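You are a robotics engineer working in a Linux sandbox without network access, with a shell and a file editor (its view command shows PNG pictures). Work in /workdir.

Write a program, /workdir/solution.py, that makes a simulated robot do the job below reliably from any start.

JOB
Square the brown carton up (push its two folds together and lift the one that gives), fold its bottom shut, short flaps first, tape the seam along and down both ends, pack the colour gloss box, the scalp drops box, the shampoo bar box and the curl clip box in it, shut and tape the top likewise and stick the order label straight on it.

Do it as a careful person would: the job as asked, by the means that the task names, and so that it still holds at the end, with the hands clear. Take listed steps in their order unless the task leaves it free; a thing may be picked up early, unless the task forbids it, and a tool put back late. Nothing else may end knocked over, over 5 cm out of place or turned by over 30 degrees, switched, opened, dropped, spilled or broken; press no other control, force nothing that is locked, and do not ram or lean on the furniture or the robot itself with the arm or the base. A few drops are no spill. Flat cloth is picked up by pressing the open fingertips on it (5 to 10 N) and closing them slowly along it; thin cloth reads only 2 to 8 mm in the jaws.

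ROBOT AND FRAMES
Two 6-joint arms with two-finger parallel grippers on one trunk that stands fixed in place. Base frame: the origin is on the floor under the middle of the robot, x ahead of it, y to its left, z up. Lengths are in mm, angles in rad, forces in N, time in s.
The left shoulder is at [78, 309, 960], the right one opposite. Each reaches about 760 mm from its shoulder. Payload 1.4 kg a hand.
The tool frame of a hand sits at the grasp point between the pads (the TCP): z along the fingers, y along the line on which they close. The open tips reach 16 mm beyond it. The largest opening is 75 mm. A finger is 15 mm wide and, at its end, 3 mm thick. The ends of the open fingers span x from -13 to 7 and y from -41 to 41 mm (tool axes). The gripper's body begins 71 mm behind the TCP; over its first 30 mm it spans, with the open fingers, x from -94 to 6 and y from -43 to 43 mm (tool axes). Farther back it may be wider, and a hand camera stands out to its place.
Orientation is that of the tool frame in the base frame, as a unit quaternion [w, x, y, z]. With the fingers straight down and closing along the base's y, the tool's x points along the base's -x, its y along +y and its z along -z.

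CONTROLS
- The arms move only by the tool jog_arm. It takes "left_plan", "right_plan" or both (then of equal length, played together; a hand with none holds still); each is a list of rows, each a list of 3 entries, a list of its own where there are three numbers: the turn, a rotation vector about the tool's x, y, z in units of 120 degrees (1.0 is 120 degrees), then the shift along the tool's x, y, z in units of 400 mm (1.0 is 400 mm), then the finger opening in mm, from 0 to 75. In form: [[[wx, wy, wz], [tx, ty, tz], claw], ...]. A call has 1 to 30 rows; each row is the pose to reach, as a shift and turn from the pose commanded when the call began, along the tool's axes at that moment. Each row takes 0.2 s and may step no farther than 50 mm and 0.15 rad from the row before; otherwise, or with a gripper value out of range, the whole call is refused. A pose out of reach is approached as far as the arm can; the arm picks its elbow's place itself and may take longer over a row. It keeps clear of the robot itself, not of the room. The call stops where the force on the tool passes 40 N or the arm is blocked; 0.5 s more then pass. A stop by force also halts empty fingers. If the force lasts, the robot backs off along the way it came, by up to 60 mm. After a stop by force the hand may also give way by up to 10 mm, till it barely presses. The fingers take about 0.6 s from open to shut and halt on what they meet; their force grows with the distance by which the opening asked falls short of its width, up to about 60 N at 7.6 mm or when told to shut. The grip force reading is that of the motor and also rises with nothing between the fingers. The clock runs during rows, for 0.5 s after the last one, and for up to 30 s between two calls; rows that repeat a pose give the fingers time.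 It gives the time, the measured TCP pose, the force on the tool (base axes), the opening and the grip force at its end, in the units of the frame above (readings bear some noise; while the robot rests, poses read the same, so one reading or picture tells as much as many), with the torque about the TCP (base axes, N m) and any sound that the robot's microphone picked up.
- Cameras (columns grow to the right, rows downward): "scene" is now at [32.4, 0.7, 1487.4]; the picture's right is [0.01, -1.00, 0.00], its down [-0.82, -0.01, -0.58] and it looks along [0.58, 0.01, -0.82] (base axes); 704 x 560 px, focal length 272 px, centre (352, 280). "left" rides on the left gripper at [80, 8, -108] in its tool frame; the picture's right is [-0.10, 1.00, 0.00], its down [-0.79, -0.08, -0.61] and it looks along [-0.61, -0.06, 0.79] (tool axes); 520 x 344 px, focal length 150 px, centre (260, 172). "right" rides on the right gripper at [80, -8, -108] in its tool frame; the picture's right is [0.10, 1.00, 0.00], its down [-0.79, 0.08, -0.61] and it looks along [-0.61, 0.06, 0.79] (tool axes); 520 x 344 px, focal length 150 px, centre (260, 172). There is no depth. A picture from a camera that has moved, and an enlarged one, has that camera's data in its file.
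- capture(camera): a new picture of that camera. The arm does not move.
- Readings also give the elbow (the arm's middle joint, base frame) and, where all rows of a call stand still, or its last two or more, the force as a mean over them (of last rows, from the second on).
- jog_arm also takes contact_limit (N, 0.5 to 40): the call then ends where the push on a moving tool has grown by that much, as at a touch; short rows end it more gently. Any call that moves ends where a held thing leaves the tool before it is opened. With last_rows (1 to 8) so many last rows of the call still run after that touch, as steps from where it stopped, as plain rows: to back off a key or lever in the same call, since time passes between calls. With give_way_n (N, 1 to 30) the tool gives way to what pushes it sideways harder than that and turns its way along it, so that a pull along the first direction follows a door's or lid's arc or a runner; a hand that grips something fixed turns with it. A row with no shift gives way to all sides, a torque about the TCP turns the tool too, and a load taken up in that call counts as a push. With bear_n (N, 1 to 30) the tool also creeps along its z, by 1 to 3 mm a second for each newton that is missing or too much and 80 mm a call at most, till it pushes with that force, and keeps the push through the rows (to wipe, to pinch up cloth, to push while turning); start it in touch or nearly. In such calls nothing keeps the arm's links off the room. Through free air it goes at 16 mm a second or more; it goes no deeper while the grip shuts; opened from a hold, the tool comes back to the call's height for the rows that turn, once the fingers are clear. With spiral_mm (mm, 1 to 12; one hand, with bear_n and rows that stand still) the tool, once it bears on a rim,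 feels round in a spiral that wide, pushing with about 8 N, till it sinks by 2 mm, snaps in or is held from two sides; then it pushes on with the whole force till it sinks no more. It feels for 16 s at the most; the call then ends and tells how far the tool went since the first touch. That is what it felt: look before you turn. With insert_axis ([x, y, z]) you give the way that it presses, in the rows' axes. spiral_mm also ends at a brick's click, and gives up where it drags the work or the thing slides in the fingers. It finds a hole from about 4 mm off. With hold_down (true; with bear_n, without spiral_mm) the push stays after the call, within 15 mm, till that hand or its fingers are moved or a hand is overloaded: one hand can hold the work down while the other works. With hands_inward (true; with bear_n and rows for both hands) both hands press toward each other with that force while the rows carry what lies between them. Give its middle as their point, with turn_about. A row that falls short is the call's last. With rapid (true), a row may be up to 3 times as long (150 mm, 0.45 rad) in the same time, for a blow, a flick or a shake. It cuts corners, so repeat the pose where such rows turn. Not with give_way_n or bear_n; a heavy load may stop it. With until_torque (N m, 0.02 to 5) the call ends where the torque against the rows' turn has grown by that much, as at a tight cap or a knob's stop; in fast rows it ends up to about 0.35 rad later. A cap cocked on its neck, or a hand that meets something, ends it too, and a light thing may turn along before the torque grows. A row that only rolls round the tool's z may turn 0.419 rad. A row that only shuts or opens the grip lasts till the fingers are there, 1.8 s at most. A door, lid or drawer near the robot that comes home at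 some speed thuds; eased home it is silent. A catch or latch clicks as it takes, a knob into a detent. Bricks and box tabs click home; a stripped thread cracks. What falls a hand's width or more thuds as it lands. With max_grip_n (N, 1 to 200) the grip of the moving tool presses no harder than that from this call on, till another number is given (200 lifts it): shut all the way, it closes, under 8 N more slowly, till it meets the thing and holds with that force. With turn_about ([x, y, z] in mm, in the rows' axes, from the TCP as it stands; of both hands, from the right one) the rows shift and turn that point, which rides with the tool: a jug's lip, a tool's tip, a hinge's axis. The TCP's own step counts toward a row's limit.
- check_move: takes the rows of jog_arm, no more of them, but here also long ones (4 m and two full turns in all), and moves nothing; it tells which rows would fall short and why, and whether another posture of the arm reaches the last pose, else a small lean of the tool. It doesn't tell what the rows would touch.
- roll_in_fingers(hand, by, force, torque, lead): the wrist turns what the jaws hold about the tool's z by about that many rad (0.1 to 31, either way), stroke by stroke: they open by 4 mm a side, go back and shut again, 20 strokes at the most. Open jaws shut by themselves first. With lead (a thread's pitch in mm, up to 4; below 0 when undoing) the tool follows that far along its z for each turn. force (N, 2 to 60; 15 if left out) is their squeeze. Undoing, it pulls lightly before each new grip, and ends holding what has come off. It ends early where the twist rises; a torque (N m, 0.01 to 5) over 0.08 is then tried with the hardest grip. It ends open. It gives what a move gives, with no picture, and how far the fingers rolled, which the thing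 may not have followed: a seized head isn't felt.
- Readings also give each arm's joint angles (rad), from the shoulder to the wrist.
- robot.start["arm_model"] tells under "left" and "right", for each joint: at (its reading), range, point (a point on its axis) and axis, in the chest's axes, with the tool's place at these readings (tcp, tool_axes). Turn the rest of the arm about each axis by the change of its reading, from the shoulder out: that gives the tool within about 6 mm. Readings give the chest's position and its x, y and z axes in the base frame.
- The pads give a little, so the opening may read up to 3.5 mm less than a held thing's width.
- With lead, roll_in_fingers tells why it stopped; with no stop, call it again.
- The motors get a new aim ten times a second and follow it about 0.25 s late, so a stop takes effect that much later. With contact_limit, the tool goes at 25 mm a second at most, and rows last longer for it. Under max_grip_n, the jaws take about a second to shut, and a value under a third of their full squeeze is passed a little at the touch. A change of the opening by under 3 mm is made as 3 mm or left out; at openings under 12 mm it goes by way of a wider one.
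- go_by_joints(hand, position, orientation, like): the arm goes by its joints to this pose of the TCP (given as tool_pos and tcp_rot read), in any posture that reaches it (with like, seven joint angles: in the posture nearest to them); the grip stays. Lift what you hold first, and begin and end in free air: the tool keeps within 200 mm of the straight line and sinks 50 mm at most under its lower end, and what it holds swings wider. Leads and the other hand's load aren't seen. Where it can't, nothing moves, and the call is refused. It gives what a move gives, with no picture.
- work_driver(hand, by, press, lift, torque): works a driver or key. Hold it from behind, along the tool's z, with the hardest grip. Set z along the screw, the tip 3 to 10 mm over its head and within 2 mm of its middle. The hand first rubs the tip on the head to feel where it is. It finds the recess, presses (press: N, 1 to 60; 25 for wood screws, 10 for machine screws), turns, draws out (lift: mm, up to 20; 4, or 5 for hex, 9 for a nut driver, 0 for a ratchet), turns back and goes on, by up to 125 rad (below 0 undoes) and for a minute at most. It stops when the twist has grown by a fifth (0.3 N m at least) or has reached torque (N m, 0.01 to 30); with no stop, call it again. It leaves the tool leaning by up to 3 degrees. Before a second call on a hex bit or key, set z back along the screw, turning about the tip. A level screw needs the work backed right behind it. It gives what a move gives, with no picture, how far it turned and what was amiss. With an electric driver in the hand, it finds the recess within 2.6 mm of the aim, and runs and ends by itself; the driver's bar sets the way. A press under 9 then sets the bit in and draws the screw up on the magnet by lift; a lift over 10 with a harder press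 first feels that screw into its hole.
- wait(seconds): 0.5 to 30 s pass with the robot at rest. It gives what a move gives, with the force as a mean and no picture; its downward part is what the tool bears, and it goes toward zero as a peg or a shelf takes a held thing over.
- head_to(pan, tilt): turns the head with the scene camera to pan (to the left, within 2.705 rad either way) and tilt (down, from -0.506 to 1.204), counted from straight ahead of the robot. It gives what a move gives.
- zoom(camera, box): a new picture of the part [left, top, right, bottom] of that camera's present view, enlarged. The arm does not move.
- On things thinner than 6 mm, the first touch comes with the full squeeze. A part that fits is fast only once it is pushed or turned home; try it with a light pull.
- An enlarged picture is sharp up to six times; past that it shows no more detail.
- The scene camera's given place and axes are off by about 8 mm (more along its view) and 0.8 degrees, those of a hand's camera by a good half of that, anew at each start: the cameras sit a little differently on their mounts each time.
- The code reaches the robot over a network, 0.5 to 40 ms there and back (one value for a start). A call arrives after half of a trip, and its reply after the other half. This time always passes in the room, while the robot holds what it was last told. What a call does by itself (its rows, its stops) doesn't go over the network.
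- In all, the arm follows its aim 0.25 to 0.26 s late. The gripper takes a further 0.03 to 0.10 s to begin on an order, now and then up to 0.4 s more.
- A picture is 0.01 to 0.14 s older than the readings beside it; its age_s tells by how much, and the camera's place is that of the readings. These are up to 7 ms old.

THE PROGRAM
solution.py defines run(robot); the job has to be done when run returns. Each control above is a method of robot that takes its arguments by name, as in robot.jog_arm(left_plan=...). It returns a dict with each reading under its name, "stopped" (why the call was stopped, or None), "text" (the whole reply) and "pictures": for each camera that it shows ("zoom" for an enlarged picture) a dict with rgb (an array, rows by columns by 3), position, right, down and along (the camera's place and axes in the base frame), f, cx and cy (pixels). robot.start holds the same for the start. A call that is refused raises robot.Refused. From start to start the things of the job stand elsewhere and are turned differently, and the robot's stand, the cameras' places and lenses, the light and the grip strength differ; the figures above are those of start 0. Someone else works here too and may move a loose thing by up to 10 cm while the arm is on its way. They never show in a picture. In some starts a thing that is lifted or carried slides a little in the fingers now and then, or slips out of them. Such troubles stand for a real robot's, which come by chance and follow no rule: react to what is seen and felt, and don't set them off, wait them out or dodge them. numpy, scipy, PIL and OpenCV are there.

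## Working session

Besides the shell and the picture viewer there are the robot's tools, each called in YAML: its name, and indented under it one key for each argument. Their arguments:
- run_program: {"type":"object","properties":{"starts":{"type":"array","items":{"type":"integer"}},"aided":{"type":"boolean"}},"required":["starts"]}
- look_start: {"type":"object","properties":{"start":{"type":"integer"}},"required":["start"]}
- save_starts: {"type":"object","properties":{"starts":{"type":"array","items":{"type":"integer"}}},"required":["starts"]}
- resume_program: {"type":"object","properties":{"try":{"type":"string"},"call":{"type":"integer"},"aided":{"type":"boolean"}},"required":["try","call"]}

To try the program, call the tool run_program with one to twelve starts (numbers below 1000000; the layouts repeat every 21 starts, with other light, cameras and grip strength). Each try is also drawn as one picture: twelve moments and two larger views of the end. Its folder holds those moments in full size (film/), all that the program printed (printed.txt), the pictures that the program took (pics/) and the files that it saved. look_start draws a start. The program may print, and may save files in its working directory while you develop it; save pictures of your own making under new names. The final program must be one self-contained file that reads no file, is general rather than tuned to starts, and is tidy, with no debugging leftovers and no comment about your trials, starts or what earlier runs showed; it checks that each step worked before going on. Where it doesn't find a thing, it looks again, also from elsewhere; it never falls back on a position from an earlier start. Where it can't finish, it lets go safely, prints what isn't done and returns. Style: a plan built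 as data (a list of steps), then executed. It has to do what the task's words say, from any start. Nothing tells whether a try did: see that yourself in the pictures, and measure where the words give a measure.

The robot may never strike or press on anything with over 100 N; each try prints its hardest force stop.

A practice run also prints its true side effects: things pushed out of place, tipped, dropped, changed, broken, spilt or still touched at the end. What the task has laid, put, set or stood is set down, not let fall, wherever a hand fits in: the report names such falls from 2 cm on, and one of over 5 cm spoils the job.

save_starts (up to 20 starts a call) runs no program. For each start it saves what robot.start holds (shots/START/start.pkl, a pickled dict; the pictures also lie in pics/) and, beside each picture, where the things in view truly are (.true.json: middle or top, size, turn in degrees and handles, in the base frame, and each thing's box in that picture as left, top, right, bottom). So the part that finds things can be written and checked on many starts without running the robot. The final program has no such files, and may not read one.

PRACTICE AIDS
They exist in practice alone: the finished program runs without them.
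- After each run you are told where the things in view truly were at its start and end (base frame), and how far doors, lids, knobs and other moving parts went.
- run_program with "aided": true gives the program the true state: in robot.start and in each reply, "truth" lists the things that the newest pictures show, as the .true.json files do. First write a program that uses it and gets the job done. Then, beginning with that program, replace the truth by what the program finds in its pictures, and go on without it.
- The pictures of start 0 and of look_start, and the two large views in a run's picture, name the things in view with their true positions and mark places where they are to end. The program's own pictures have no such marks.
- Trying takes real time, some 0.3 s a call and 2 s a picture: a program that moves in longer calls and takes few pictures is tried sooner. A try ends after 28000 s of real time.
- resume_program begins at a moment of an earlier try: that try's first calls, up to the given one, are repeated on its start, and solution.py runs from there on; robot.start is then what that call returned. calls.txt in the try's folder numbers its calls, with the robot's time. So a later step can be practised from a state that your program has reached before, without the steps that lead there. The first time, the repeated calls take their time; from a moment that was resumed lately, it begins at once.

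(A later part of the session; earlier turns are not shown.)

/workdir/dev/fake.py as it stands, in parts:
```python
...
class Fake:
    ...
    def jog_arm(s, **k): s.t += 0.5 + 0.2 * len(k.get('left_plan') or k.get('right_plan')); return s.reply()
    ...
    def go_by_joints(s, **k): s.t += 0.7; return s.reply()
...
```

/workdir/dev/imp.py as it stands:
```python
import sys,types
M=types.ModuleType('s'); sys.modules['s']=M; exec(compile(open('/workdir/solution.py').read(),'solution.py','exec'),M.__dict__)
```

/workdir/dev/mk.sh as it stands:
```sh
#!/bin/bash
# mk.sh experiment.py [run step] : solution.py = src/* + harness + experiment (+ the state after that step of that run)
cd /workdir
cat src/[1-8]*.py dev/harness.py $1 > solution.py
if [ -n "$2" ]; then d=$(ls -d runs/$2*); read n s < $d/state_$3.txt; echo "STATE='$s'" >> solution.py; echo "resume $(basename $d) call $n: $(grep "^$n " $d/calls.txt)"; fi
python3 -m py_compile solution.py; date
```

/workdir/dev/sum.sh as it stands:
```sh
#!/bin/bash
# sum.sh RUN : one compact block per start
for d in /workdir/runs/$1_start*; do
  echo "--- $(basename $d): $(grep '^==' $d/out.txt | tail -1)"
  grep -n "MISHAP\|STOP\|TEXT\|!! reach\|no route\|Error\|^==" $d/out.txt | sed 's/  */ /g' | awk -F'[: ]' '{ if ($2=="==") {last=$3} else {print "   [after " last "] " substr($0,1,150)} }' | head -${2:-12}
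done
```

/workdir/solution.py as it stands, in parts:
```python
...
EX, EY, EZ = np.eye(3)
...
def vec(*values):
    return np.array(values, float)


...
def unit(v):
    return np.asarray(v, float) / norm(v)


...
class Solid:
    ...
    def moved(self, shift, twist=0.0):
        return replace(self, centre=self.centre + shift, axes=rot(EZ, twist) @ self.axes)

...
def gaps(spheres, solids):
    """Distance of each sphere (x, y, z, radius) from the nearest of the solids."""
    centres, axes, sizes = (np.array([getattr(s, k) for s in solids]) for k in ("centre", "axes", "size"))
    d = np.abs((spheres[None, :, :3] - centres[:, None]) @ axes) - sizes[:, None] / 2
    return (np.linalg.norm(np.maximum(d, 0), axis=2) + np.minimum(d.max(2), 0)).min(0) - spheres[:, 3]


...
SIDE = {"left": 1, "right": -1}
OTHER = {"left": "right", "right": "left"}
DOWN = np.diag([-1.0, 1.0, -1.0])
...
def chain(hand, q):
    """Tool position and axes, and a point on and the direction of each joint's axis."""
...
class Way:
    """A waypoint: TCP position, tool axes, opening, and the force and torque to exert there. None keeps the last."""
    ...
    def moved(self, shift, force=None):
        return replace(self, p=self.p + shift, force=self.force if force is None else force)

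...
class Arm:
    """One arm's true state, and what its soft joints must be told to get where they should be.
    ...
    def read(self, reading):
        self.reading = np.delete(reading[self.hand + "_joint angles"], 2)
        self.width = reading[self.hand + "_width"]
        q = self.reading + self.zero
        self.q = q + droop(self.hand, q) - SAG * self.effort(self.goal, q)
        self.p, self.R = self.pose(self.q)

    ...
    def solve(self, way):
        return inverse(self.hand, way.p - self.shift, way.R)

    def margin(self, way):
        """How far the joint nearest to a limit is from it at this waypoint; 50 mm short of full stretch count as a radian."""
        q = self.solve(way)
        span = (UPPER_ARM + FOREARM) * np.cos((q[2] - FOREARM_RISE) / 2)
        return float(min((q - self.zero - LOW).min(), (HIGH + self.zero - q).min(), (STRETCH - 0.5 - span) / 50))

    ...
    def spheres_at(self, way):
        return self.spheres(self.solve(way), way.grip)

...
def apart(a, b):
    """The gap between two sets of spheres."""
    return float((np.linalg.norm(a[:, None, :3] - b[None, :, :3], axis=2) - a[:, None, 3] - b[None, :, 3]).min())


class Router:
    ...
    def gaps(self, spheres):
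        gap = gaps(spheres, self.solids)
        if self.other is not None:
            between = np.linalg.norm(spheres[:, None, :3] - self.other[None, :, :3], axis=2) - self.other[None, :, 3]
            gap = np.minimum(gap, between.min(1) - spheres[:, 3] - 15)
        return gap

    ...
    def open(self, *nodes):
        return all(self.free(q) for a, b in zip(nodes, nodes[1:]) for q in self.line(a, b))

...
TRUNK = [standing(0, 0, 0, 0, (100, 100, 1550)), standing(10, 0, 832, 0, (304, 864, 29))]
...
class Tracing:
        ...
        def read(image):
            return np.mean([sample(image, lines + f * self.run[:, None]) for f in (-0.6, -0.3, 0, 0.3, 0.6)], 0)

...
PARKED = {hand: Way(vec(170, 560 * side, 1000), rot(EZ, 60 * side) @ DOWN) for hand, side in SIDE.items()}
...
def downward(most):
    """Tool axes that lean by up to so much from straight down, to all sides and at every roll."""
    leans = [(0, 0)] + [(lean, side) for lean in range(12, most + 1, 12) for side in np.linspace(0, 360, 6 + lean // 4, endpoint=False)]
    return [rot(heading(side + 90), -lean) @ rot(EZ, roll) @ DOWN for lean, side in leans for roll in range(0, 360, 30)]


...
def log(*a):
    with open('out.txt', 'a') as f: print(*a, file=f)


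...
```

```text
truly, at the end (base frame, mm): brown carton middle [519.0, -107.0, 790.0], turned -65.0 degrees; scalp drops box middle [446.0, -88.0, 765.0], turned 25.0 degrees; shampoo bar box middle [385.0, -101.0, 798.0], turned 26.0 degrees; curl clip box middle [449.0, -72.0, 796.0], turned 24.0 degrees; order label middle [485.0, -130.0, 840.0], turned -155.0 degrees; red tape gun middle [555.0, -538.0, 769.0], turned 9.0 degrees; brown carton right wall middle [495.0, -240.0, 790.0], turned to 91.0 degrees (shut 90.0, open 0.0); brown carton right top flap middle [480.0, -205.0, 832.0], turned to 93.9 degrees (shut 90.0, open 0.0); brown carton back wall middle [378.0, -169.0, 790.0], turned to 89.0 degrees (shut 90.0, open 0.0); brown carton back top flap middle [413.0, -153.0, 838.0], turned to 90.2 degrees (shut 90.0, open 0.0); brown carton front top flap middle [484.0, -123.0, 838.0], turned to 90.3 degrees (shut 90.0, open 0.0); brown carton front bottom flap middle [484.0, -123.0, 742.0], turned to 90.0 degrees (shut 90.0, open 0.0)
truly, parts that move: brown carton front bottom flap turns from 90 (shut) to 0 (open) degrees: 0 at the start, -1.5 to 90.5 on the way, 90 at the end; brown carton back bottom flap turns from 90 (shut) to 0 (open) degrees: 0 at the start, -9.9 to 90.4 on the way, 90 at the end; brown carton left bottom flap turns from 90 (shut) to 0 (open) degrees: 0 at the start, 0 to 155.2 on the way, 89.7 at the end; brown carton back wall turns from 90 (shut) to 0 (open) degrees: 178 at the start, 45 to 178 on the way, 89 at the end; brown carton left wall turns from 90 (shut) to 0 (open) degrees: 2 at the start, 2 to 135 on the way, 91 at the end; brown carton front top flap turns from 90 (shut) to 0 (open) degrees: 0 at the start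, -1.1 to 90.5 on the way, 90.3 at the end; brown carton back top flap turns from 90 (shut) to 0 (open) degrees: 0 at the start, -4.2 to 90.4 on the way, 90.2 at the end; brown carton left top flap turns from 90 (shut) to 0 (open) degrees: 0 at the start, 0 to 105.7 on the way, 90 at the end
tape3: a hand has run into something or lost its hold

start 52: the program ran to its end; ended at 893 s after 463 calls; force stops 0; side effects: none; picture: runs/096_start52/film.png
truly, at the start (base frame, mm): brown carton middle [463.0, -290.0, 742.0], turned -99.0 degrees; colour gloss box middle [404.0, 154.0, 758.0], turned 67.0 degrees; brown carton inside top [421.0, -283.0, 818.0], turned -99.0 degrees; scalp drops box middle [380.0, 30.0, 758.0], turned -87.0 degrees; shampoo bar box middle [424.0, -55.0, 755.0], turned -167.0 degrees; curl clip box middle [517.0, 58.0, 752.0], turned -87.0 degrees; order label middle [606.0, -13.0, 815.0], turned -84.0 degrees; brown carton left bottom flap middle [387.0, -242.0, 748.0], turned to 0.0 degrees (shut 90.0, open 0.0); brown carton front bottom flap middle [378.0, -276.0, 742.0], turned to 0.0 degrees (shut 90.0, open 0.0); brown carton left wall middle [469.0, -255.0, 748.0], turned to 2.0 degrees (shut 90.0, open 0.0); brown carton back bottom flap middle [354.0, -424.0, 751.0], turned to 0.0 degrees (shut 90.0, open 0.0); brown carton back wall middle [439.0, -438.0, 751.0], turned to 178.0 degrees (shut 90.0, open 0.0); brown carton left top flap middle [550.0, -268.0, 748.0], turned to 0.0 degrees (shut 90.0, open 0.0); brown carton front top flap middle [548.0, -304.0, 742.0], turned to 0.0 degrees (shut 90.0, open 0.0); brown carton back top flap middle [524.0, -452.0, 751.0], turned to 0.0 degrees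 (shut 90.0, open 0.0)
truly, at the end (base frame, mm): brown carton middle [356.0, -182.0, 864.0], turned -76.0 degrees; colour gloss box middle [404.0, 154.0, 758.0], turned 67.0 degrees; brown carton inside top [431.0, -163.0, 906.0], turned -76.0 degrees; scalp drops box middle [410.0, 234.0, 758.0], turned -101.0 degrees; shampoo bar box middle [559.0, 284.0, 755.0], turned -91.0 degrees; curl clip box middle [614.0, 134.0, 752.0], turned -107.0 degrees; order label middle [606.0, -13.0, 815.0], turned -84.0 degrees; brown carton back bottom flap middle [478.0, -157.0, 936.0], turned to 51.6 degrees (shut 90.0, open 0.0); brown carton front bottom flap middle [356.0, -182.0, 950.0], turned to -0.0 degrees (shut 90.0, open 0.0); brown carton back wall middle [507.0, -150.0, 864.0], turned to 92.5 degrees (shut 90.0, open 0.0); brown carton right bottom flap middle [451.0, -237.0, 909.0], turned to 88.7 degrees (shut 90.0, open 0.0); brown carton left bottom flap middle [412.0, -95.0, 906.0], turned to 92.9 degrees (shut 90.0, open 0.0); brown carton right wall middle [459.0, -274.0, 864.0], turned to 87.5 degrees (shut 90.0, open 0.0); brown carton back top flap middle [506.0, -150.0, 778.0], turned to 1.1 degrees (shut 90.0, open 0.0); brown carton left wall middle [404.0, -57.0, 864.0], turned to 87.5 degrees (shut 90.0, open 0.0); brown carton right top flap middle [459.0, -274.0, 782.0], turned to -0.0 degrees (shut 90.0, open 0.0)
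truly, parts that move: brown carton left bottom flap turns from 90 (shut) to 0 (open) degrees: 0 at the start, 0 to 155 on the way, 92.9 at the end; brown carton front bottom flap turns from 90 (shut) to 0 (open) degrees: 0 at the start, 0 to 0.3 on the way, -0 at the end; brown carton left wall turns from 90 (shut) to 0 (open) degrees: 2 at the start, 2 to 135 on the way, 87.5 at the end; brown carton back bottom flap turns from 90 (shut) to 0 (open) degrees: 0 at the start, -9.5 to 89.3 on the way, 51.6 at the end; brown carton back wall turns from 90 (shut) to 0 (open) degrees: 178 at the start, 45 to 178 on the way, 92.5 at the end; brown carton left top flap turns from 90 (shut) to 0 (open) degrees: 0 at the start, 0 to 0 on the way, 0 at the end; brown carton front top flap turns from 90 (shut) to 0 (open) degrees: 0 at the start, -0.8 to 0.4 on the way, 0 at the end; brown carton back top flap turns from 90 (shut) to 0 (open) degrees: 0 at the start, 0 to 1.9 on the way, 1.1 at the end
long: the arms are in each other's way
long: the arms are in each other's way
failed in long

start 53: the program ran to its end; ended at 2648 s after 1356 calls; force stops 0; side effects: none; picture: runs/096_start53/film.png
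truly, at the start (base frame, mm): colour gloss box middle [488.0, 174.0, 758.0], turned -136.0 degrees; brown carton inside top [398.0, -195.0, 818.0], turned -90.0 degrees; scalp drops box middle [355.0, 45.0, 758.0], turned -90.0 degrees; shampoo bar box middle [340.0, -27.0, 755.0], turned -90.0 degrees; curl clip box middle [450.0, -51.0, 752.0], turned 83.0 degrees; order label middle [590.0, 30.0, 815.0], turned -90.0 degrees; brown carton left bottom flap middle [358.0, -160.0, 748.0], turned to 0.0 degrees (shut 90.0, open 0.0); brown carton front bottom flap middle [354.0, -195.0, 742.0], turned to 0.0 degrees (shut 90.0, open 0.0); brown carton back bottom flap middle [354.0, -345.0, 751.0], turned to 0.0 degrees (shut 90.0, open 0.0); brown carton left wall middle [440.0, -160.0, 748.0], turned to 2.0 degrees (shut 90.0, open 0.0); brown carton back wall middle [440.0, -345.0, 751.0], turned to 178.0 degrees (shut 90.0, open 0.0); brown carton left top flap middle [522.0, -160.0, 748.0], turned to 0.0 degrees (shut 90.0, open 0.0); brown carton front top flap middle [526.0, -195.0, 742.0], turned to 0.0 degrees (shut 90.0, open 0.0); brown carton back top flap middle [526.0, -345.0, 751.0], turned to 0.0 degrees (shut 90.0, open 0.0); label feeder middle [616.0, 30.0, 777.0], turned -90.0 degrees; red tape gun middle [464.0, -586.0, 769.0], turned 10.0 degrees
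truly, at the end (base frame, mm): brown carton middle [611.0, -43.0, 790.0], turned -9.0 degrees; colour gloss box middle [553.0, -148.0, 765.0], turned 80.0 degrees; scalp drops box middle [544.0, -101.0, 766.0], turned 84.0 degrees; shampoo bar box middle [524.0, -151.0, 798.0], turned 82.0 degrees; curl clip box middle [527.0, -102.0, 796.0], turned 84.0 degrees; order label middle [594.0, 20.0, 815.0], turned -88.0 degrees; red tape gun middle [458.0, -582.0, 769.0], turned 28.0 degrees
truly, parts that move: brown carton left bottom flap turns from 90 (shut) to 0 (open) degrees: 0 at the start, 0 to 156.9 on the way, 89.7 at the end; brown carton front bottom flap turns from 90 (shut) to 0 (open) degrees: 0 at the start, -1.4 to 90.4 on the way, 89.7 at the end; brown carton back bottom flap turns from 90 (shut) to 0 (open) degrees: 0 at the start, -9.6 to 90.3 on the way, 89.7 at the end; brown carton left wall turns from 90 (shut) to 0 (open) degrees: 2 at the start, 2 to 135 on the way, 87.6 at the end; brown carton back wall turns from 90 (shut) to 0 (open) degrees: 178 at the start, 45 to 178 on the way, 92.4 at the end; brown carton left top flap turns from 90 (shut) to 0 (open) degrees: 0 at the start, -1.7 to 105.7 on the way, 89.7 at the end; brown carton front top flap turns from 90 (shut) to 0 (open) degrees: 0 at the start, -1.1 to 90.4 on the way, 89.8 at the end; brown carton back top flap turns from 90 (shut) to 0 (open) degrees: 0 at the start, -4.8 to 90.3 on the way, 89.9 at the end
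lay: no way to press the label down
lay: the carton is not as it should be
lay: the carton is not as it should be
lay: the carton is not as it should be
failed in lay

start 54: the program ran to its end; ended at 2676 s after 1369 calls; force stops 0; side effects: none; picture: runs/096_start54/film.png
truly, at the start (base frame, mm): brown carton middle [440.0, -145.0, 742.0], turned -90.0 degrees; colour gloss box middle [359.0, 245.0, 758.0], turned 14.0 degrees; brown carton inside top [398.0, -145.0, 818.0], turned -90.0 degrees; scalp drops box middle [491.0, 96.0, 758.0], turned 84.0 degrees; shampoo bar box middle [310.0, 81.0, 755.0], turned -53.0 degrees; curl clip box middle [533.0, 201.0, 752.0], turned -28.0 degrees; order label middle [590.0, 80.0, 815.0], turned -90.0 degrees; brown carton left bottom flap middle [358.0, -110.0, 748.0], turned to 0.0 degrees (shut 90.0, open 0.0); brown carton front bottom flap middle [354.0, -145.0, 742.0], turned to 0.0 degrees (shut 90.0, open 0.0); brown carton left wall middle [440.0, -110.0, 748.0], turned to 2.0 degrees (shut 90.0, open 0.0); brown carton back bottom flap middle [354.0, -295.0, 751.0], turned to 0.0 degrees (shut 90.0, open 0.0); brown carton back wall middle [440.0, -295.0, 751.0], turned to 178.0 degrees (shut 90.0, open 0.0); brown carton left top flap middle [522.0, -110.0, 748.0], turned to 0.0 degrees (shut 90.0, open 0.0); brown carton front top flap middle [526.0, -145.0, 742.0], turned to 0.0 degrees (shut 90.0, open 0.0); brown carton back top flap middle [526.0, -295.0, 751.0], turned to 0.0 degrees (shut 90.0, open 0.0); label feeder middle [616.0, 80.0, 777.0], turned -90.0 degrees
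truly, at the end (base frame, mm): brown carton middle [498.0, -112.0, 790.0], turned -74.0 degrees; scalp drops box middle [438.0, -87.0, 765.0], turned -164.0 degrees; shampoo bar box middle [375.0, -94.0, 798.0], turned -161.0 degrees; curl clip box middle [436.0, -72.0, 796.0], turned 16.0 degrees; order label middle [459.0, -132.0, 840.0], turned -163.0 degrees; red tape gun middle [458.0, -536.0, 769.0], turned 9.0 degrees; brown carton right wall middle [456.0, -243.0, 790.0], turned to 88.4 degrees (shut 90.0, open 0.0); brown carton right top flap middle [445.0, -206.0, 834.0], turned to 90.5 degrees (shut 90.0, open 0.0); brown carton back wall middle [352.0, -159.0, 790.0], turned to 91.6 degrees (shut 90.0, open 0.0); brown carton back top flap middle [388.0, -148.0, 838.0], turned to 90.2 degrees (shut 90.0, open 0.0); brown carton back bottom flap middle [388.0, -148.0, 742.0], turned to 90.0 degrees (shut 90.0, open 0.0); brown carton front top flap middle [461.0, -123.0, 838.0], turned to 90.3 degrees (shut 90.0, open 0.0); brown carton front bottom flap middle [461.0, -123.0, 742.0], turned to 90.0 degrees (shut 90.0, open 0.0)
truly, parts that move: brown carton left bottom flap turns from 90 (shut) to 0 (open) degrees: 0 at the start, -0.1 to 155.3 on the way, 89.7 at the end; brown carton front bottom flap turns from 90 (shut) to 0 (open) degrees: 0 at the start, -0.8 to 90.6 on the way, 90 at the end; brown carton left wall turns from 90 (shut) to 0 (open) degrees: 2 at the start, 2 to 133.7 on the way, 88.4 at the end; brown carton back bottom flap turns from 90 (shut) to 0 (open) degrees: 0 at the start, -9 to 90.4 on the way, 90 at the end; brown carton back wall turns from 90 (shut) to 0 (open) degrees: 178 at the start, 46.2 to 178 on the way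, 91.6 at the end; brown carton left top flap turns from 90 (shut) to 0 (open) degrees: 0 at the start, 0 to 105.7 on the way, 89.9 at the end; brown carton front top flap turns from 90 (shut) to 0 (open) degrees: 0 at the start, -1 to 90.4 on the way, 90.3 at the end; brown carton back top flap turns from 90 (shut) to 0 (open) degrees: 0 at the start, -9.1 to 90.3 on the way, 90.2 at the end
tape2: the tape gun is caught
tape2: the tape gun is caught

start 55: the program ran to its end; ended at 1486 s after 785 calls; force stops 0; side effects: none; picture: runs/096_start55/film.png
truly, at the start (base frame, mm): brown carton middle [407.0, -234.0, 742.0], turned -82.0 degrees; colour gloss box middle [367.0, 145.0, 758.0], turned -4.0 degrees; brown carton inside top [366.0, -239.0, 818.0], turned -82.0 degrees; scalp drops box middle [380.0, -33.0, 758.0], turned -180.0 degrees; shampoo bar box middle [517.0, -25.0, 755.0], turned -154.0 degrees; curl clip box middle [515.0, 82.0, 752.0], turned -145.0 degrees; order label middle [606.0, 40.0, 815.0], turned -92.0 degrees; brown carton left bottom flap middle [321.0, -210.0, 748.0], turned to 0.0 degrees (shut 90.0, open 0.0); brown carton front bottom flap middle [322.0, -245.0, 742.0], turned to 0.0 degrees (shut 90.0, open 0.0); brown carton left wall middle [403.0, -199.0, 748.0], turned to 2.0 degrees (shut 90.0, open 0.0); brown carton back bottom flap middle [342.0, -394.0, 751.0], turned to 0.0 degrees (shut 90.0, open 0.0); brown carton back wall middle [427.0, -382.0, 751.0], turned to 178.0 degrees (shut 90.0, open 0.0); brown carton left top flap middle [485.0, -188.0, 748.0], turned to 0.0 degrees (shut 90.0, open 0.0); brown carton front top flap middle [493.0, -222.0, 742.0], turned to 0.0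 degrees (shut 90.0, open 0.0); brown carton back top flap middle [513.0, -371.0, 751.0], turned to 0.0 degrees (shut 90.0, open 0.0)
truly, at the end (base frame, mm): brown carton middle [553.0, -98.0, 785.0], turned 102.0 degrees; colour gloss box middle [367.0, 145.0, 758.0], turned -4.0 degrees; brown carton inside top [597.0, -119.0, 858.0], turned 102.0 degrees; scalp drops box middle [481.0, 234.0, 758.0], turned -100.0 degrees; shampoo bar box middle [456.0, 160.0, 755.0], turned 89.0 degrees; curl clip box middle [598.0, 183.0, 752.0], turned -83.0 degrees; order label middle [606.0, 40.0, 815.0], turned -92.0 degrees; red tape gun middle [439.0, -639.0, 769.0], turned 20.0 degrees
truly, parts that move: brown carton left bottom flap turns from 90 (shut) to 0 (open) degrees: 0 at the start, 0 to 157.5 on the way, 90 at the end; brown carton front bottom flap turns from 90 (shut) to 0 (open) degrees: 0 at the start, -0.1 to 90.4 on the way, 90.3 at the end; brown carton left wall turns from 90 (shut) to 0 (open) degrees: 2 at the start, 2 to 135 on the way, 89.4 at the end; brown carton back bottom flap turns from 90 (shut) to 0 (open) degrees: 0 at the start, -9.5 to 90.3 on the way, 90.2 at the end; brown carton back wall turns from 90 (shut) to 0 (open) degrees: 178 at the start, 45 to 178 on the way, 90.6 at the end; brown carton left top flap turns from 90 (shut) to 0 (open) degrees: 0 at the start, 0 to 0 on the way, 0 at the end; brown carton front top flap turns from 90 (shut) to 0 (open) degrees: 0 at the start, -1.2 to 3.7 on the way, 1.3 at the end; brown carton back top flap turns from 90 (shut) to 0 (open) degrees: 0 at the start, -4.1 to 2.2 on the way, 0.1 at the end
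room: the fingers do not get round the shampoo bar box
upright: the carton is not as it should be
upright: the carton is not as it should be
upright: the carton is not as it should be
upright: the carton is not as it should be
failed in upright

start 56: the program ran to its end; ended at 2616 s after 1348 calls; force stops 0; side effects: none; picture: runs/096_start56/film.png
truly, at the start (base frame, mm): brown carton middle [527.0, -153.0, 742.0], turned -84.0 degrees; colour gloss box middle [578.0, 162.0, 758.0], turned -60.0 degrees; brown carton inside top [485.0, -158.0, 818.0], turned -84.0 degrees; scalp drops box middle [428.0, 216.0, 758.0], turned -29.0 degrees; shampoo bar box middle [444.0, 47.0, 755.0], turned -62.0 degrees; curl clip box middle [621.0, 45.0, 752.0], turned -40.0 degrees; order label middle [718.0, 123.0, 815.0], turned -94.0 degrees; brown carton left bottom flap middle [441.0, -127.0, 748.0], turned to 0.0 degrees (shut 90.0, open 0.0); brown carton front bottom flap middle [441.0, -162.0, 742.0], turned to 0.0 degrees (shut 90.0, open 0.0); brown carton left wall middle [523.0, -118.0, 748.0], turned to 2.0 degrees (shut 90.0, open 0.0); brown carton back bottom flap middle [457.0, -311.0, 751.0], turned to 0.0 degrees (shut 90.0, open 0.0); brown carton back wall middle [542.0, -302.0, 751.0], turned to 178.0 degrees (shut 90.0, open 0.0); brown carton left top flap middle [605.0, -110.0, 748.0], turned to 0.0 degrees (shut 90.0, open 0.0)
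truly, at the end (base frame, mm): brown carton middle [530.0, -125.0, 790.0], turned -79.0 degrees; scalp drops box middle [465.0, -91.0, 765.0], turned 10.0 degrees; shampoo bar box middle [403.0, -89.0, 798.0], turned 11.0 degrees; curl clip box middle [470.0, -74.0, 796.0], turned 11.0 degrees; order label middle [493.0, -139.0, 840.0], turned -169.0 degrees; red tape gun middle [571.0, -565.0, 769.0], turned -7.0 degrees; brown carton right wall middle [477.0, -250.0, 790.0], turned to 89.5 degrees (shut 90.0, open 0.0); brown carton right top flap middle [470.0, -213.0, 834.0], turned to 90.8 degrees (shut 90.0, open 0.0); brown carton back top flap middle [417.0, -149.0, 838.0], turned to 90.1 degrees (shut 90.0, open 0.0); brown carton front top flap middle [493.0, -132.0, 838.0], turned to 90.3 degrees (shut 90.0, open 0.0)
truly, parts that move: brown carton left bottom flap turns from 90 (shut) to 0 (open) degrees: 0 at the start, -0.1 to 155.9 on the way, 89.7 at the end; brown carton front bottom flap turns from 90 (shut) to 0 (open) degrees: 0 at the start, 0 to 90.5 on the way, 90 at the end; brown carton left wall turns from 90 (shut) to 0 (open) degrees: 2 at the start, 2 to 135 on the way, 89.5 at the end; brown carton back bottom flap turns from 90 (shut) to 0 (open) degrees: 0 at the start, -8.6 to 90.4 on the way, 90 at the end; brown carton back wall turns from 90 (shut) to 0 (open) degrees: 178 at the start, 45 to 178 on the way, 90.5 at the end; brown carton left top flap turns from 90 (shut) to 0 (open) degrees: 0 at the start, -2.4 to 105.7 on the way, 89.9 at the end; brown carton front top flap turns from 90 (shut) to 0 (open) degrees: 0 at the start, -0.8 to 90.4 on the way, 90.3 at the end; brown carton back top flap turns from 90 (shut) to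 0 (open) degrees: 0 at the start, -6.1 to 90.3 on the way, 90.1 at the end
room: the shampoo bar box is no longer where it was
tape2: the tape gun is caught
```

```bash
cd /workdir; cat /tmp/all.txt; dev/sum.sh 096 | grep -v '!! reach\|no route' | cut -c1-220
```

```text
0 failed in room 11 carries 0 warn solution.Failed: the boxes do not get out of the way
1 8 carries 2 warn == gunback done #762 t=1570.8 cpu=0.4
2 8 carries 2 warn == gunback done #751 t=1563.5 cpu=0.3
3 8 carries 0 warn == gunback done #742 t=1534.8 cpu=0.3
4 8 carries 3 warn == gunback done #768 t=1613.2 cpu=0.4
5 9 carries 1 warn == gunback done #779 t=1612.3 cpu=0.3
6 9 carries 1 warn == gunback done #770 t=1600.8 cpu=0.3
7 8 carries 1 warn == gunback done #748 t=1542.2 cpu=0.3
8 8 carries 0 warn == gunback done #769 t=1606.1 cpu=0.4
9 10 carries 2 warn == gunback done #787 t=1617.5 cpu=0.3
10 9 carries 5 warn == gunback done #798 t=1649.6 cpu=0.2
11 9 carries 2 warn == gunback done #806 t=1667.4 cpu=0.3
12 7 carries 4 warn == gunback done #744 t=1542.6 cpu=0.3
13 10 carries 2 warn == gunback done #807 t=1673.3 cpu=0.3
14 9 carries 1 warn == gunback done #871 t=1610.7 cpu=0.3
15 8 carries 2 warn == gunback done #851 t=1549.9 cpu=0.3
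16 9 carries 1 warn == gunback done #871 t=1595.9 cpu=0.3
17 8 carries 2 warn == gunback done #856 t=1575.4 cpu=0.3
18 8 carries 0 warn == gunback done #852 t=1571.8 cpu=0.3
19 9 carries 2 warn == gunback done #896 t=1651.2 cpu=0.2
--- 096_start45: == tshort done #837 t=1577.0 cpu=16.7
   [after tshort] 463: TEXT 887 left hand out of reach, approached as far as the arm can: row 24 (row 24: the arm would meet the robot's body; short by 6.0 mm and 0.017
   [after tshort] 464: TEXT 890 left hand out of reach, approached as far as the arm can: row 1 (row 1: the arm would meet the robot's body; short by 11.0 mm and 0.035 
   [after tshort] 465: TEXT 893 left hand out of reach, approached as far as the arm can: row 1 (row 1: the arm would meet the robot's body; short by 13.0 mm and 0.035 
   [after tshort] 466:MISHAP tlong the arms are in each other's way # 893
   [after tshort] 467: TEXT 896 left hand out of reach, approached as far as the arm can: row 1 (row 1: the arm would meet the robot's body; short by 9.0 mm and 0.017 r
   [after tshort] 468: TEXT 899 left hand out of reach, approached as far as the arm can: row 1 (row 1: the arm would meet the robot's body; short by 10.0 mm and 0.017 
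   [after tshort] 469: TEXT 902 left hand out of reach, approached as far as the arm can: row 1 (row 1: the arm would meet the robot's body; short by 11.0 mm and 0.035 
--- 096_start46: == gunback done #1207 t=2382.0 cpu=0.7
--- 096_start47: == gunback done #1370 t=2676.0 cpu=0.8
   [after short] 176: TEXT 374 right hand out of reach, approached as far as the arm can: row 1 (row 1: the arm would meet the other arm; short by 16.0 mm and 0.017 ra
   [after short] 177: TEXT 381 right hand out of reach, approached as far as the arm can: row 1 (row 1: the arm would meet the other arm; short by 13.0 mm and 0.035 ra
   [after short] 181: TEXT 394 left hand out of reach, approached as far as the arm can: row 1 (row 1: the arm would meet the other arm; short by 6.0 mm and 0.017 rad)
   [after short] 182:MISHAP long the arms are in each other's way # 394
   [after tshort] 470: TEXT 946 left hand out of reach, approached as far as the arm can: row 1 (row 1: the arm would meet the other arm; short by 12.0 mm and 0.035 rad
   [after tshort] 471: TEXT 947 right hand out of reach, approached as far as the arm can: row 2 (row 2: the arm would meet the other arm; short by 37.0 mm and 0.105 ra
   [after tshort] 472: TEXT 948 right hand out of reach, approached as far as the arm can: row 1 (row 1: the arm would meet the other arm; short by 11.0 mm and 0.035 ra
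   [after tshort] 473: STOP 949 stopped in row 5 (right hand): the force on the tool passed its limit at 40 N (the readings are from after the stop); the commanded pose
   [after tshort] 474:MISHAP tlong a hand has run into something or lost its hold # 949
   [after tshort] 506: TEXT 993 right hand out of reach, approached as far as the arm can: row 2 (row 2: the arm would meet the other arm; short by 8.0 mm and 0.017 rad
   [after tshort] 507: TEXT 994 left hand out of reach, approached as far as the arm can: row 1 (row 1: the arm would meet the other arm; short by 5.0 mm and 0.0 rad)
--- 096_start48: == gunback done #1323 t=2575.8 cpu=0.8
   [after long] 221: STOP 476 stopped in row 2 (right hand): the force on the tool passed its limit at 40 N (the readings are from after the stop); the commanded pose
   [after long] 222:MISHAP tape1 a hand has run into something or lost its hold # 476
--- 096_start49: == gunback done #1228 t=2407.4 cpu=0.6
--- 096_start50: == gunback done #1253 t=2422.0 cpu=0.7
--- 096_start51: == gunback done #1320 t=2536.0 cpu=0.7
   [after tlong] 555: STOP 1077 stopped in row 2 (right hand): the force on the tool passed its limit at 40 N (the readings are from after the stop); the commanded pos
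   [after tlong] 556:MISHAP tape3 a hand has run into something or lost its hold # 1077
--- 096_start52: == short done #351 t=647.8 cpu=31.8
   [after short] 178: TEXT 402 right hand out of reach, approached as far as the arm can: row 7 (row 7: the arm would meet the other arm; short by 11.0 mm and 0.017 ra
   [after short] 180: TEXT 407 left hand out of reach, approached as far as the arm can: row 5 (row 5: the arm would meet the other arm; short by 15.0 mm and 0.0 rad)
   [after short] 181: TEXT 411 left hand out of reach, approached as far as the arm can: row 3 (row 3: the arm would meet the other arm; short by 7.0 mm and 0.017 rad)
   [after short] 182:MISHAP long the arms are in each other's way # 411
   [after short] 183: TEXT 414 left hand out of reach, approached as far as the arm can: row 1 (row 1: the arm would meet the other arm; short by 7.0 mm and 0.017 rad)
   [after short] 184: TEXT 417 left hand out of reach, approached as far as the arm can: row 1 (row 1: the arm would meet the other arm; short by 5.0 mm and 0.017 rad)
   [after short] 191: TEXT 439 right hand out of reach, approached as far as the arm can: row 8 (row 8: the arm would meet the other arm; short by 4.0 mm and 0.017 rad
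   [after short] 192: TEXT 448 right hand out of reach, approached as far as the arm can: row 3 (row 3: the arm would meet the other arm; short by 11.0 mm and 0.035 ra
   [after short] 193: TEXT 454 left hand out of reach, approached as far as the arm can: row 1 (row 1: the arm would meet the other arm; short by 14.0 mm and 0.035 rad
--- 096_start53: == tape4 done #1214 t=2406.4 cpu=12.5
   [after tape4] 654:MISHAP lay no way to press the label down # 1263
   [after tape4] 657:MISHAP lay the carton is not as it should be # 1287
   [after tape4] 660:MISHAP lay the carton is not as it should be # 1308
   [after tape4] 663:MISHAP lay the carton is not as it should be # 1329
--- 096_start54: == gunback done #1369 t=2676.5 cpu=0.8
   [after tape1] 255:MISHAP tape2 the tape gun is caught # 573
   [after tape1] 281:MISHAP tape2 the tape gun is caught # 637
--- 096_start55: == tape2 done #669 t=1293.8 cpu=13.2
   [after survey] 48:MISHAP room the fingers do not get round the shampoo bar box # 174
--- 096_start56: == gunback done #1348 t=2616.3 cpu=0.8
   [after survey] 21:MISHAP room the shampoo bar box is no longer where it was # 110
   [after tape1] 269:MISHAP tape2 the tape gun is caught # 577
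```

```bash
cd /workdir; tail -45 runs/096_start52/out.txt | cut -c1-260
```

```text
  TRUE  #366 [ 437.1 -163.3  864. ] psi=104.7 ang=87.5 lb=93 rb=89 up=[-0.  0.] n=11
  near #369 t=713.7 l tip=[ 337.1 -183.9  897.8] e=[-0.5  1.1  0.2] re=[ 0.   0.2 -0.1] w=0.0
  near #369 t=713.7 r tip=[ 511.9 -149.4  962. ] e=[-0.9 -0.2 -3.5] re=[-0.   0.2 -0.1] w=0.0
  trace 1 f=1.0 lag=6 l a=0 e=[-6. -1. -1.] r a=7 e=[ 1.  1. -1.]
  trace 1 f=1.3 lag=3 l a=0 e=[-5. -1. -1.] r a=7 e=[-1.  1. -1.]
  trace 2 f=1.4 lag=-3 l a=0 e=[-3. -1. -1.] r a=16 e=[-5. -0. -4.]
  trace 3 f=1.3 lag=-4 l a=0 e=[-4. -1. -1.] r a=25 e=[-6. -0. -5.]
  trace 4 f=1.1 lag=1 l a=0 e=[-3. -1. -1.] r a=34 e=[-1.  1. -2.]
  trace 5 f=1.1 lag=4 l a=0 e=[-3. -0. -0.] r a=43 e=[2. 2. 0.]
  trace 6 f=1.3 lag=9 l a=0 e=[-3. -0. -1.] r a=52 e=[5. 3. 5.]
  trace 6 f=1.6 lag=7 l a=0 e=[-4. -1. -2.] r a=52 e=[4. 3. 2.]
  trace 6 f=1.9 lag=6 l a=0 e=[-4. -1. -2.] r a=52 e=[4. 3. 2.]
  trace 6 f=2.2 lag=-9 l a=0 e=[-3. -0. -1.] r a=52 e=[-5.  1. -9.]
  trace 7 f=1.8 lag=-8 l a=0 e=[-3. -1. -1.] r a=61 e=[-7. -0. -8.]
  trace 8 f=1.5 lag=0 l a=0 e=[-3. -0. -1.] r a=70 e=[-2. -0.  0.]
  trace 9 f=1.5 lag=-0 l a=0 e=[-3. -0. -1.] r a=79 e=[-2. -0. -0.]
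  trace 10 f=1.5 lag=-2 l a=0 e=[-3. -0. -1.] r a=87 e=[-2.  1. -2.]
  trace 11 f=1.4 lag=-2 l a=0 e=[-3. -0. -1.] r a=87 e=[-2. -0. -2.]
  no route left [(0, 14), (38, 174)] 1 10 [1.21, 0.61, 1.66, -0.08, 2.09, -0.11] [-1.1, 0.22, 1.51, 1.42, 1.57, -0.06]
  seen #395 [ 419.8 -168.1  864. ] psi=103.8 ang=87.7 rb=89 bb=51 lb=89 s=[0.58, 0.58, 0.58, 0.58, 0.59] moved=[-3.7 -2.2] -0.5
  TRUE  #395 [ 433.  -165.8  864. ] psi=104.6 ang=87.5 rb=89 up=[ 0. -0.] n=6
aim 0.54 [('l', np.float64(0.77), [0.53, -0.5, -0.68], [-0.18, 0.72, -0.67]), ('r', np.float64(0.59), [-0.13, 0.73, -0.67], [-0.06, -0.68, -0.73])]
aim 0.18 [('l', np.float64(0.18), [0.13, -0.73, -0.67], [0.54, 0.62, -0.57]), ('r', 1.0, [0.33, 0.08, -0.94], [-0.24, 0.97, -0.0])]
aim 0.54 [('l', np.float64(0.77), [0.53, -0.5, -0.68], [-0.18, 0.72, -0.67]), ('r', np.float64(0.59), [-0.13, 0.73, -0.67], [-0.06, -0.68, -0.73])]
fold {'left': (('front', -1), 0.0), 'right': (('back', -1), 0.0)}
  TEXT 402 right hand out of reach, approached as far as the arm can: row 7 (row 7: the arm would meet the other arm; short by 11.0 mm and 0.017 rad)
  ??  #406 r e=[21.7  3.9 -5.7] p=[ 529.6 -159.4  981.5] q=[0.11, 0.84, 0.71, 1.51, 0.75, -1.5] dq=[-0.2 -1.2  0.7  5.2  0.  -0. ] cmd=[ 0.3 -2.5 -0.6  6.6 -0.9  0.7] apart=75 trunk=133
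  TEXT 407 left hand out of reach, approached as far as the arm can: row 5 (row 5: the arm would meet the other arm; short by 15.0 mm and 0.0 rad)
  TEXT 411 left hand out of reach, approached as far as the arm can: row 3 (row 3: the arm would meet the other arm; short by 7.0 mm and 0.017 rad)
MISHAP long the arms are in each other's way # 411
  TEXT 414 left hand out of reach, approached as far as the arm can: row 1 (row 1: the arm would meet the other arm; short by 7.0 mm and 0.017 rad)
  TEXT 417 left hand out of reach, approached as far as the arm can: row 1 (row 1: the arm would meet the other arm; short by 5.0 mm and 0.017 rad)
  seen #432 [ 419.8 -168.1  864. ] psi=103.8 ang=87.7 rb=89 bb=51 lb=89 s=[0.58, 0.58, 0.58, 0.58, 0.58] moved=[0. 0.] 0.0
  TRUE  #432 [ 433.  -165.8  864. ] psi=104.6 ang=87.5 rb=89 up=[ 0. -0.] n=6
aim 0.54 [('l', np.float64(0.77), [0.53, -0.5, -0.68], [-0.18, 0.72, -0.67]), ('r', np.float64(0.59), [-0.13, 0.73, -0.67], [-0.06, -0.68, -0.73])]
aim 0.18 [('l', np.float64(0.18), [0.13, -0.73, -0.67], [0.54, 0.62, -0.57]), ('r', 1.0, [0.33, 0.08, -0.94], [-0.24, 0.97, -0.0])]
aim 0.54 [('l', np.float64(0.77), [0.53, -0.5, -0.68], [-0.18, 0.72, -0.67]), ('r', np.float64(0.59), [-0.13, 0.73, -0.67], [-0.06, -0.68, -0.73])]
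fold {'left': (('front', -1), 0.0), 'right': (('back', -1), 0.0)}
  TEXT 439 right hand out of reach, approached as far as the arm can: row 8 (row 8: the arm would meet the other arm; short by 4.0 mm and 0.017 rad)
  TEXT 448 right hand out of reach, approached as far as the arm can: row 3 (row 3: the arm would meet the other arm; short by 11.0 mm and 0.035 rad)
  TEXT 454 left hand out of reach, approached as far as the arm can: row 1 (row 1: the arm would meet the other arm; short by 14.0 mm and 0.035 rad)
MISHAP long the arms are in each other's way # 454
  TEXT 457 left hand out of reach, approached as far as the arm can: row 1 (row 1: the arm would meet the other arm; short by 12.0 mm and 0.017 rad)
  TEXT 460 left hand out of reach, approached as far as the arm can: row 1 (row 1: the arm would meet the other arm; short by 14.0 mm and 0.017 rad)
  TEXT 463 left hand out of reach, approached as far as the arm can: row 1 (row 1: the arm would meet the other arm; short by 14.0 mm and 0.017 rad)
```

```bash
cd /workdir; ls runs/096_start52; grep -n "^40[0-9] \|^41[0-4] " runs/096_start52/calls.txt | cut -c1-300; ls runs/096_start52/pics | tail -12; cat runs/096_start52/printed.txt | head
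```

```text
calls.txt
cases.txt
film
film.png
out.txt
pics
printed.txt
solution.py
state_room.txt
state_short.txt
state_square.txt
state_stand.txt
state_survey.txt
truth.jsonl
400:400 788.3 s jog_arm
401:401 794.9 s jog_arm
402:402 796.8 s jog_arm
403:403 797.5 s go_by_joints
404:404 798.3 s go_by_joints
405:405 800.1 s jog_arm
406:406 802.0 s jog_arm
407:407 803.5 s jog_arm
408:408 804.3 s go_by_joints
409:409 805.0 s go_by_joints
410:410 806.9 s jog_arm
411:411 808.1 s jog_arm
412:412 808.8 s go_by_joints
413:413 809.6 s go_by_joints
414:414 810.3 s jog_arm
367_zoom.json
367_zoom.png
395_zoom.json
395_zoom.png
399_zoom.json
399_zoom.png
411_zoom.json
411_zoom.png
441_zoom.json
441_zoom.png
480_zoom.json
480_zoom.png
long: the arms are in each other's way
long: the arms are in each other's way
failed in long
```

View /workdir/runs/096_start52/film.png

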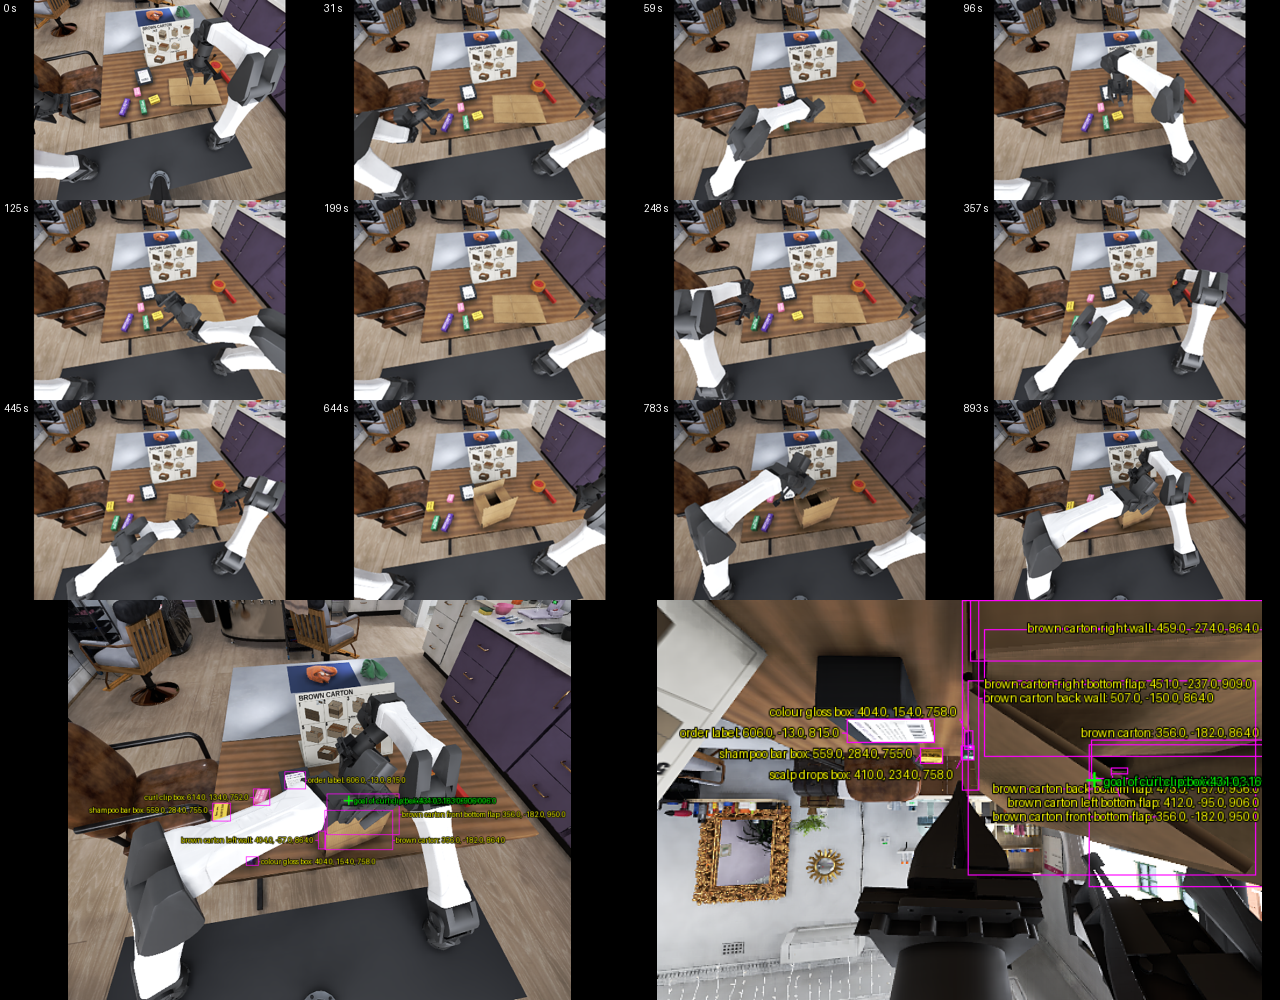

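```bash
cd /workdir; cat > dev/xprobe.py <<'EOF'

import re
def run(robot):
    rng = np.random.default_rng(int(abs(robot.start['left_tool_pos'][0]) * 1000 + abs(robot.start['right_tool_pos'][1]) * 10))
    arms = {h: Arm(h, robot.start) for h in SIDE}
    stances = downward(72)
    def go(h, q):
        p, R = chain(h, q)[:2]
        return robot.go_by_joints(hand=h, position=p.tolist(), like=np.insert(q, 2, 0).tolist(), orientation=np.roll(Rotation.from_matrix(R).as_quat(), 1).tolist())
    def home(h):
        for q in (arms[h].solve(Way(vec(330, 380 * SIDE[h], 1050), DOWN)),):
            try: go(h, q); return True
            except robot.Refused as e: log('refused home', str(e)[:150])
    def ok(h, w): return arms[h].margin(w) > 0.15 and gaps(arms[h].spheres_at(w), TRUNK).min() > 60
    def probe(kind, h, first, d, still, grips):
        R = first.R; grip = grips[h]
        plan = [[[0, 0, 0], (R.T @ d * 5 * k / 400).tolist(), float(grip)] for k in range(1, 31)]
        chk = robot.check_move(**{h + '_plan': plan})['text']
        out = robot.jog_arm(**{h + '_plan': plan})
        rec = dict(kind=kind, hand=h, p=first.p.tolist(), R=R.tolist(), d=d.tolist(), still=still and [still.p.tolist(), still.R.tolist()], grips=grips, check=chk[:400],
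                   text=[l for l in out['text'].split('\n') if 'reach' in l or 'leant' in l], stopped=out['stopped'], q={k: list(map(float, out[k + '_joint angles'])) for k in SIDE})
        with open('probes.jsonl', 'a') as f: f.write(json.dumps(rec) + '\n')
        try: robot.jog_arm(**{h + '_plan': [[[0, 0, 0], (-R.T @ d * 25 * k / 400).tolist(), float(grip)] for k in range(1, 5)]})
        except robot.Refused: pass
    def grip_to(grips):
        robot.jog_arm(**{h + '_plan': [[[0, 0, 0], [0, 0, 0], float(g)]] for h, g in grips.items()})
    for n in range(34):
        grips = {h: int(rng.choice([0, 0, 44, 75])) for h in SIDE}
        if not (home('left') and home('right')): continue
        grip_to(grips)
        h = 'left' if rng.random() < .5 else 'right'; o = OTHER[h]
        try:
            if n % 4 < 3:
                while True:
                    c = vec(rng.uniform(380, 480), rng.uniform(-200, 60), rng.uniform(930, 980))
                    still = Way(c + rng.normal(size=3) * (60, 40, 20) + 60 * SIDE[o] * EY, stances[rng.integers(len(stances))], grips[o])
                    last = Way(c + rng.normal(size=3) * (60, 40, 20) + 60 * SIDE[h] * EY, stances[rng.integers(len(stances))], grips[h])
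                    if not (ok(o, still) and ok(h, last)): continue
                    other = arms[o].spheres_at(still)
                    if not -5 < apart(arms[h].spheres_at(last), other) < 10: continue
                    d = unit(rng.normal(size=3) * (.6, .4, .5) - SIDE[h] * EY); first = last.moved(-150 * d)
                    if ok(h, first) and apart(arms[h].spheres_at(first), other) > 115 and first.p[2] > 880: break
                go(o, arms[o].solve(still)); go(h, arms[h].solve(first))
                probe('arm', h, first, d, still, grips)
            else:
                while True:
                    last = Way(vec(rng.uniform(200, 380), rng.uniform(-250, 250), rng.uniform(860, 960)), stances[rng.integers(len(stances))], grips[h])
                    if arms[h].margin(last) < 0.1 or not -5 < gaps(arms[h].spheres_at(last), TRUNK).min() < 10: continue
                    d = unit(rng.normal(size=3) * .4 - EX - .3 * EZ); first = last.moved(-150 * d)
                    if ok(h, first) and gaps(arms[h].spheres_at(first), TRUNK).min() > 90 and apart(arms[h].spheres_at(last), arms[o].spheres_at(replace(PARKED[o], grip=75))) > 150: break
                go(o, arms[o].solve(PARKED[o])); go(h, arms[h].solve(first))
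                probe('body', h, first, d, None, grips)
            home(h)
        except robot.Refused as e: log('refused', n, str(e)[:200])
EOF
cp solution.py /tmp/sol_096.py; dev/mk.sh dev/xprobe.py; cat > /tmp/tp.py <<'EOF'
exec(open('/workdir/dev/imp.py').read())
import os,time,numpy as np; os.makedirs('/tmp/pp',exist_ok=True); os.chdir('/tmp/pp')
class F:
    class Refused(Exception): pass
    start={'left_tool_pos':[1,2,3],'right_tool_pos':[1,2,3],'left_joint angles':[0,0,0,1.5,1,1.5,0],'right_joint angles':[0,0,0,1.5,1,1.5,0],'left_width':75,'right_width':75}
    def __getattr__(s,n): return lambda **k: dict(s.start,text='',stopped=None)
t=time.time(); M.run(F()); print(time.time()-t)
EOF
python3 /tmp/tp.py; wc -l /tmp/pp/probes.jsonl
```

```text
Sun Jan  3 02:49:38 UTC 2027
3.2112224102020264
34 /tmp/pp/probes.jsonl
```

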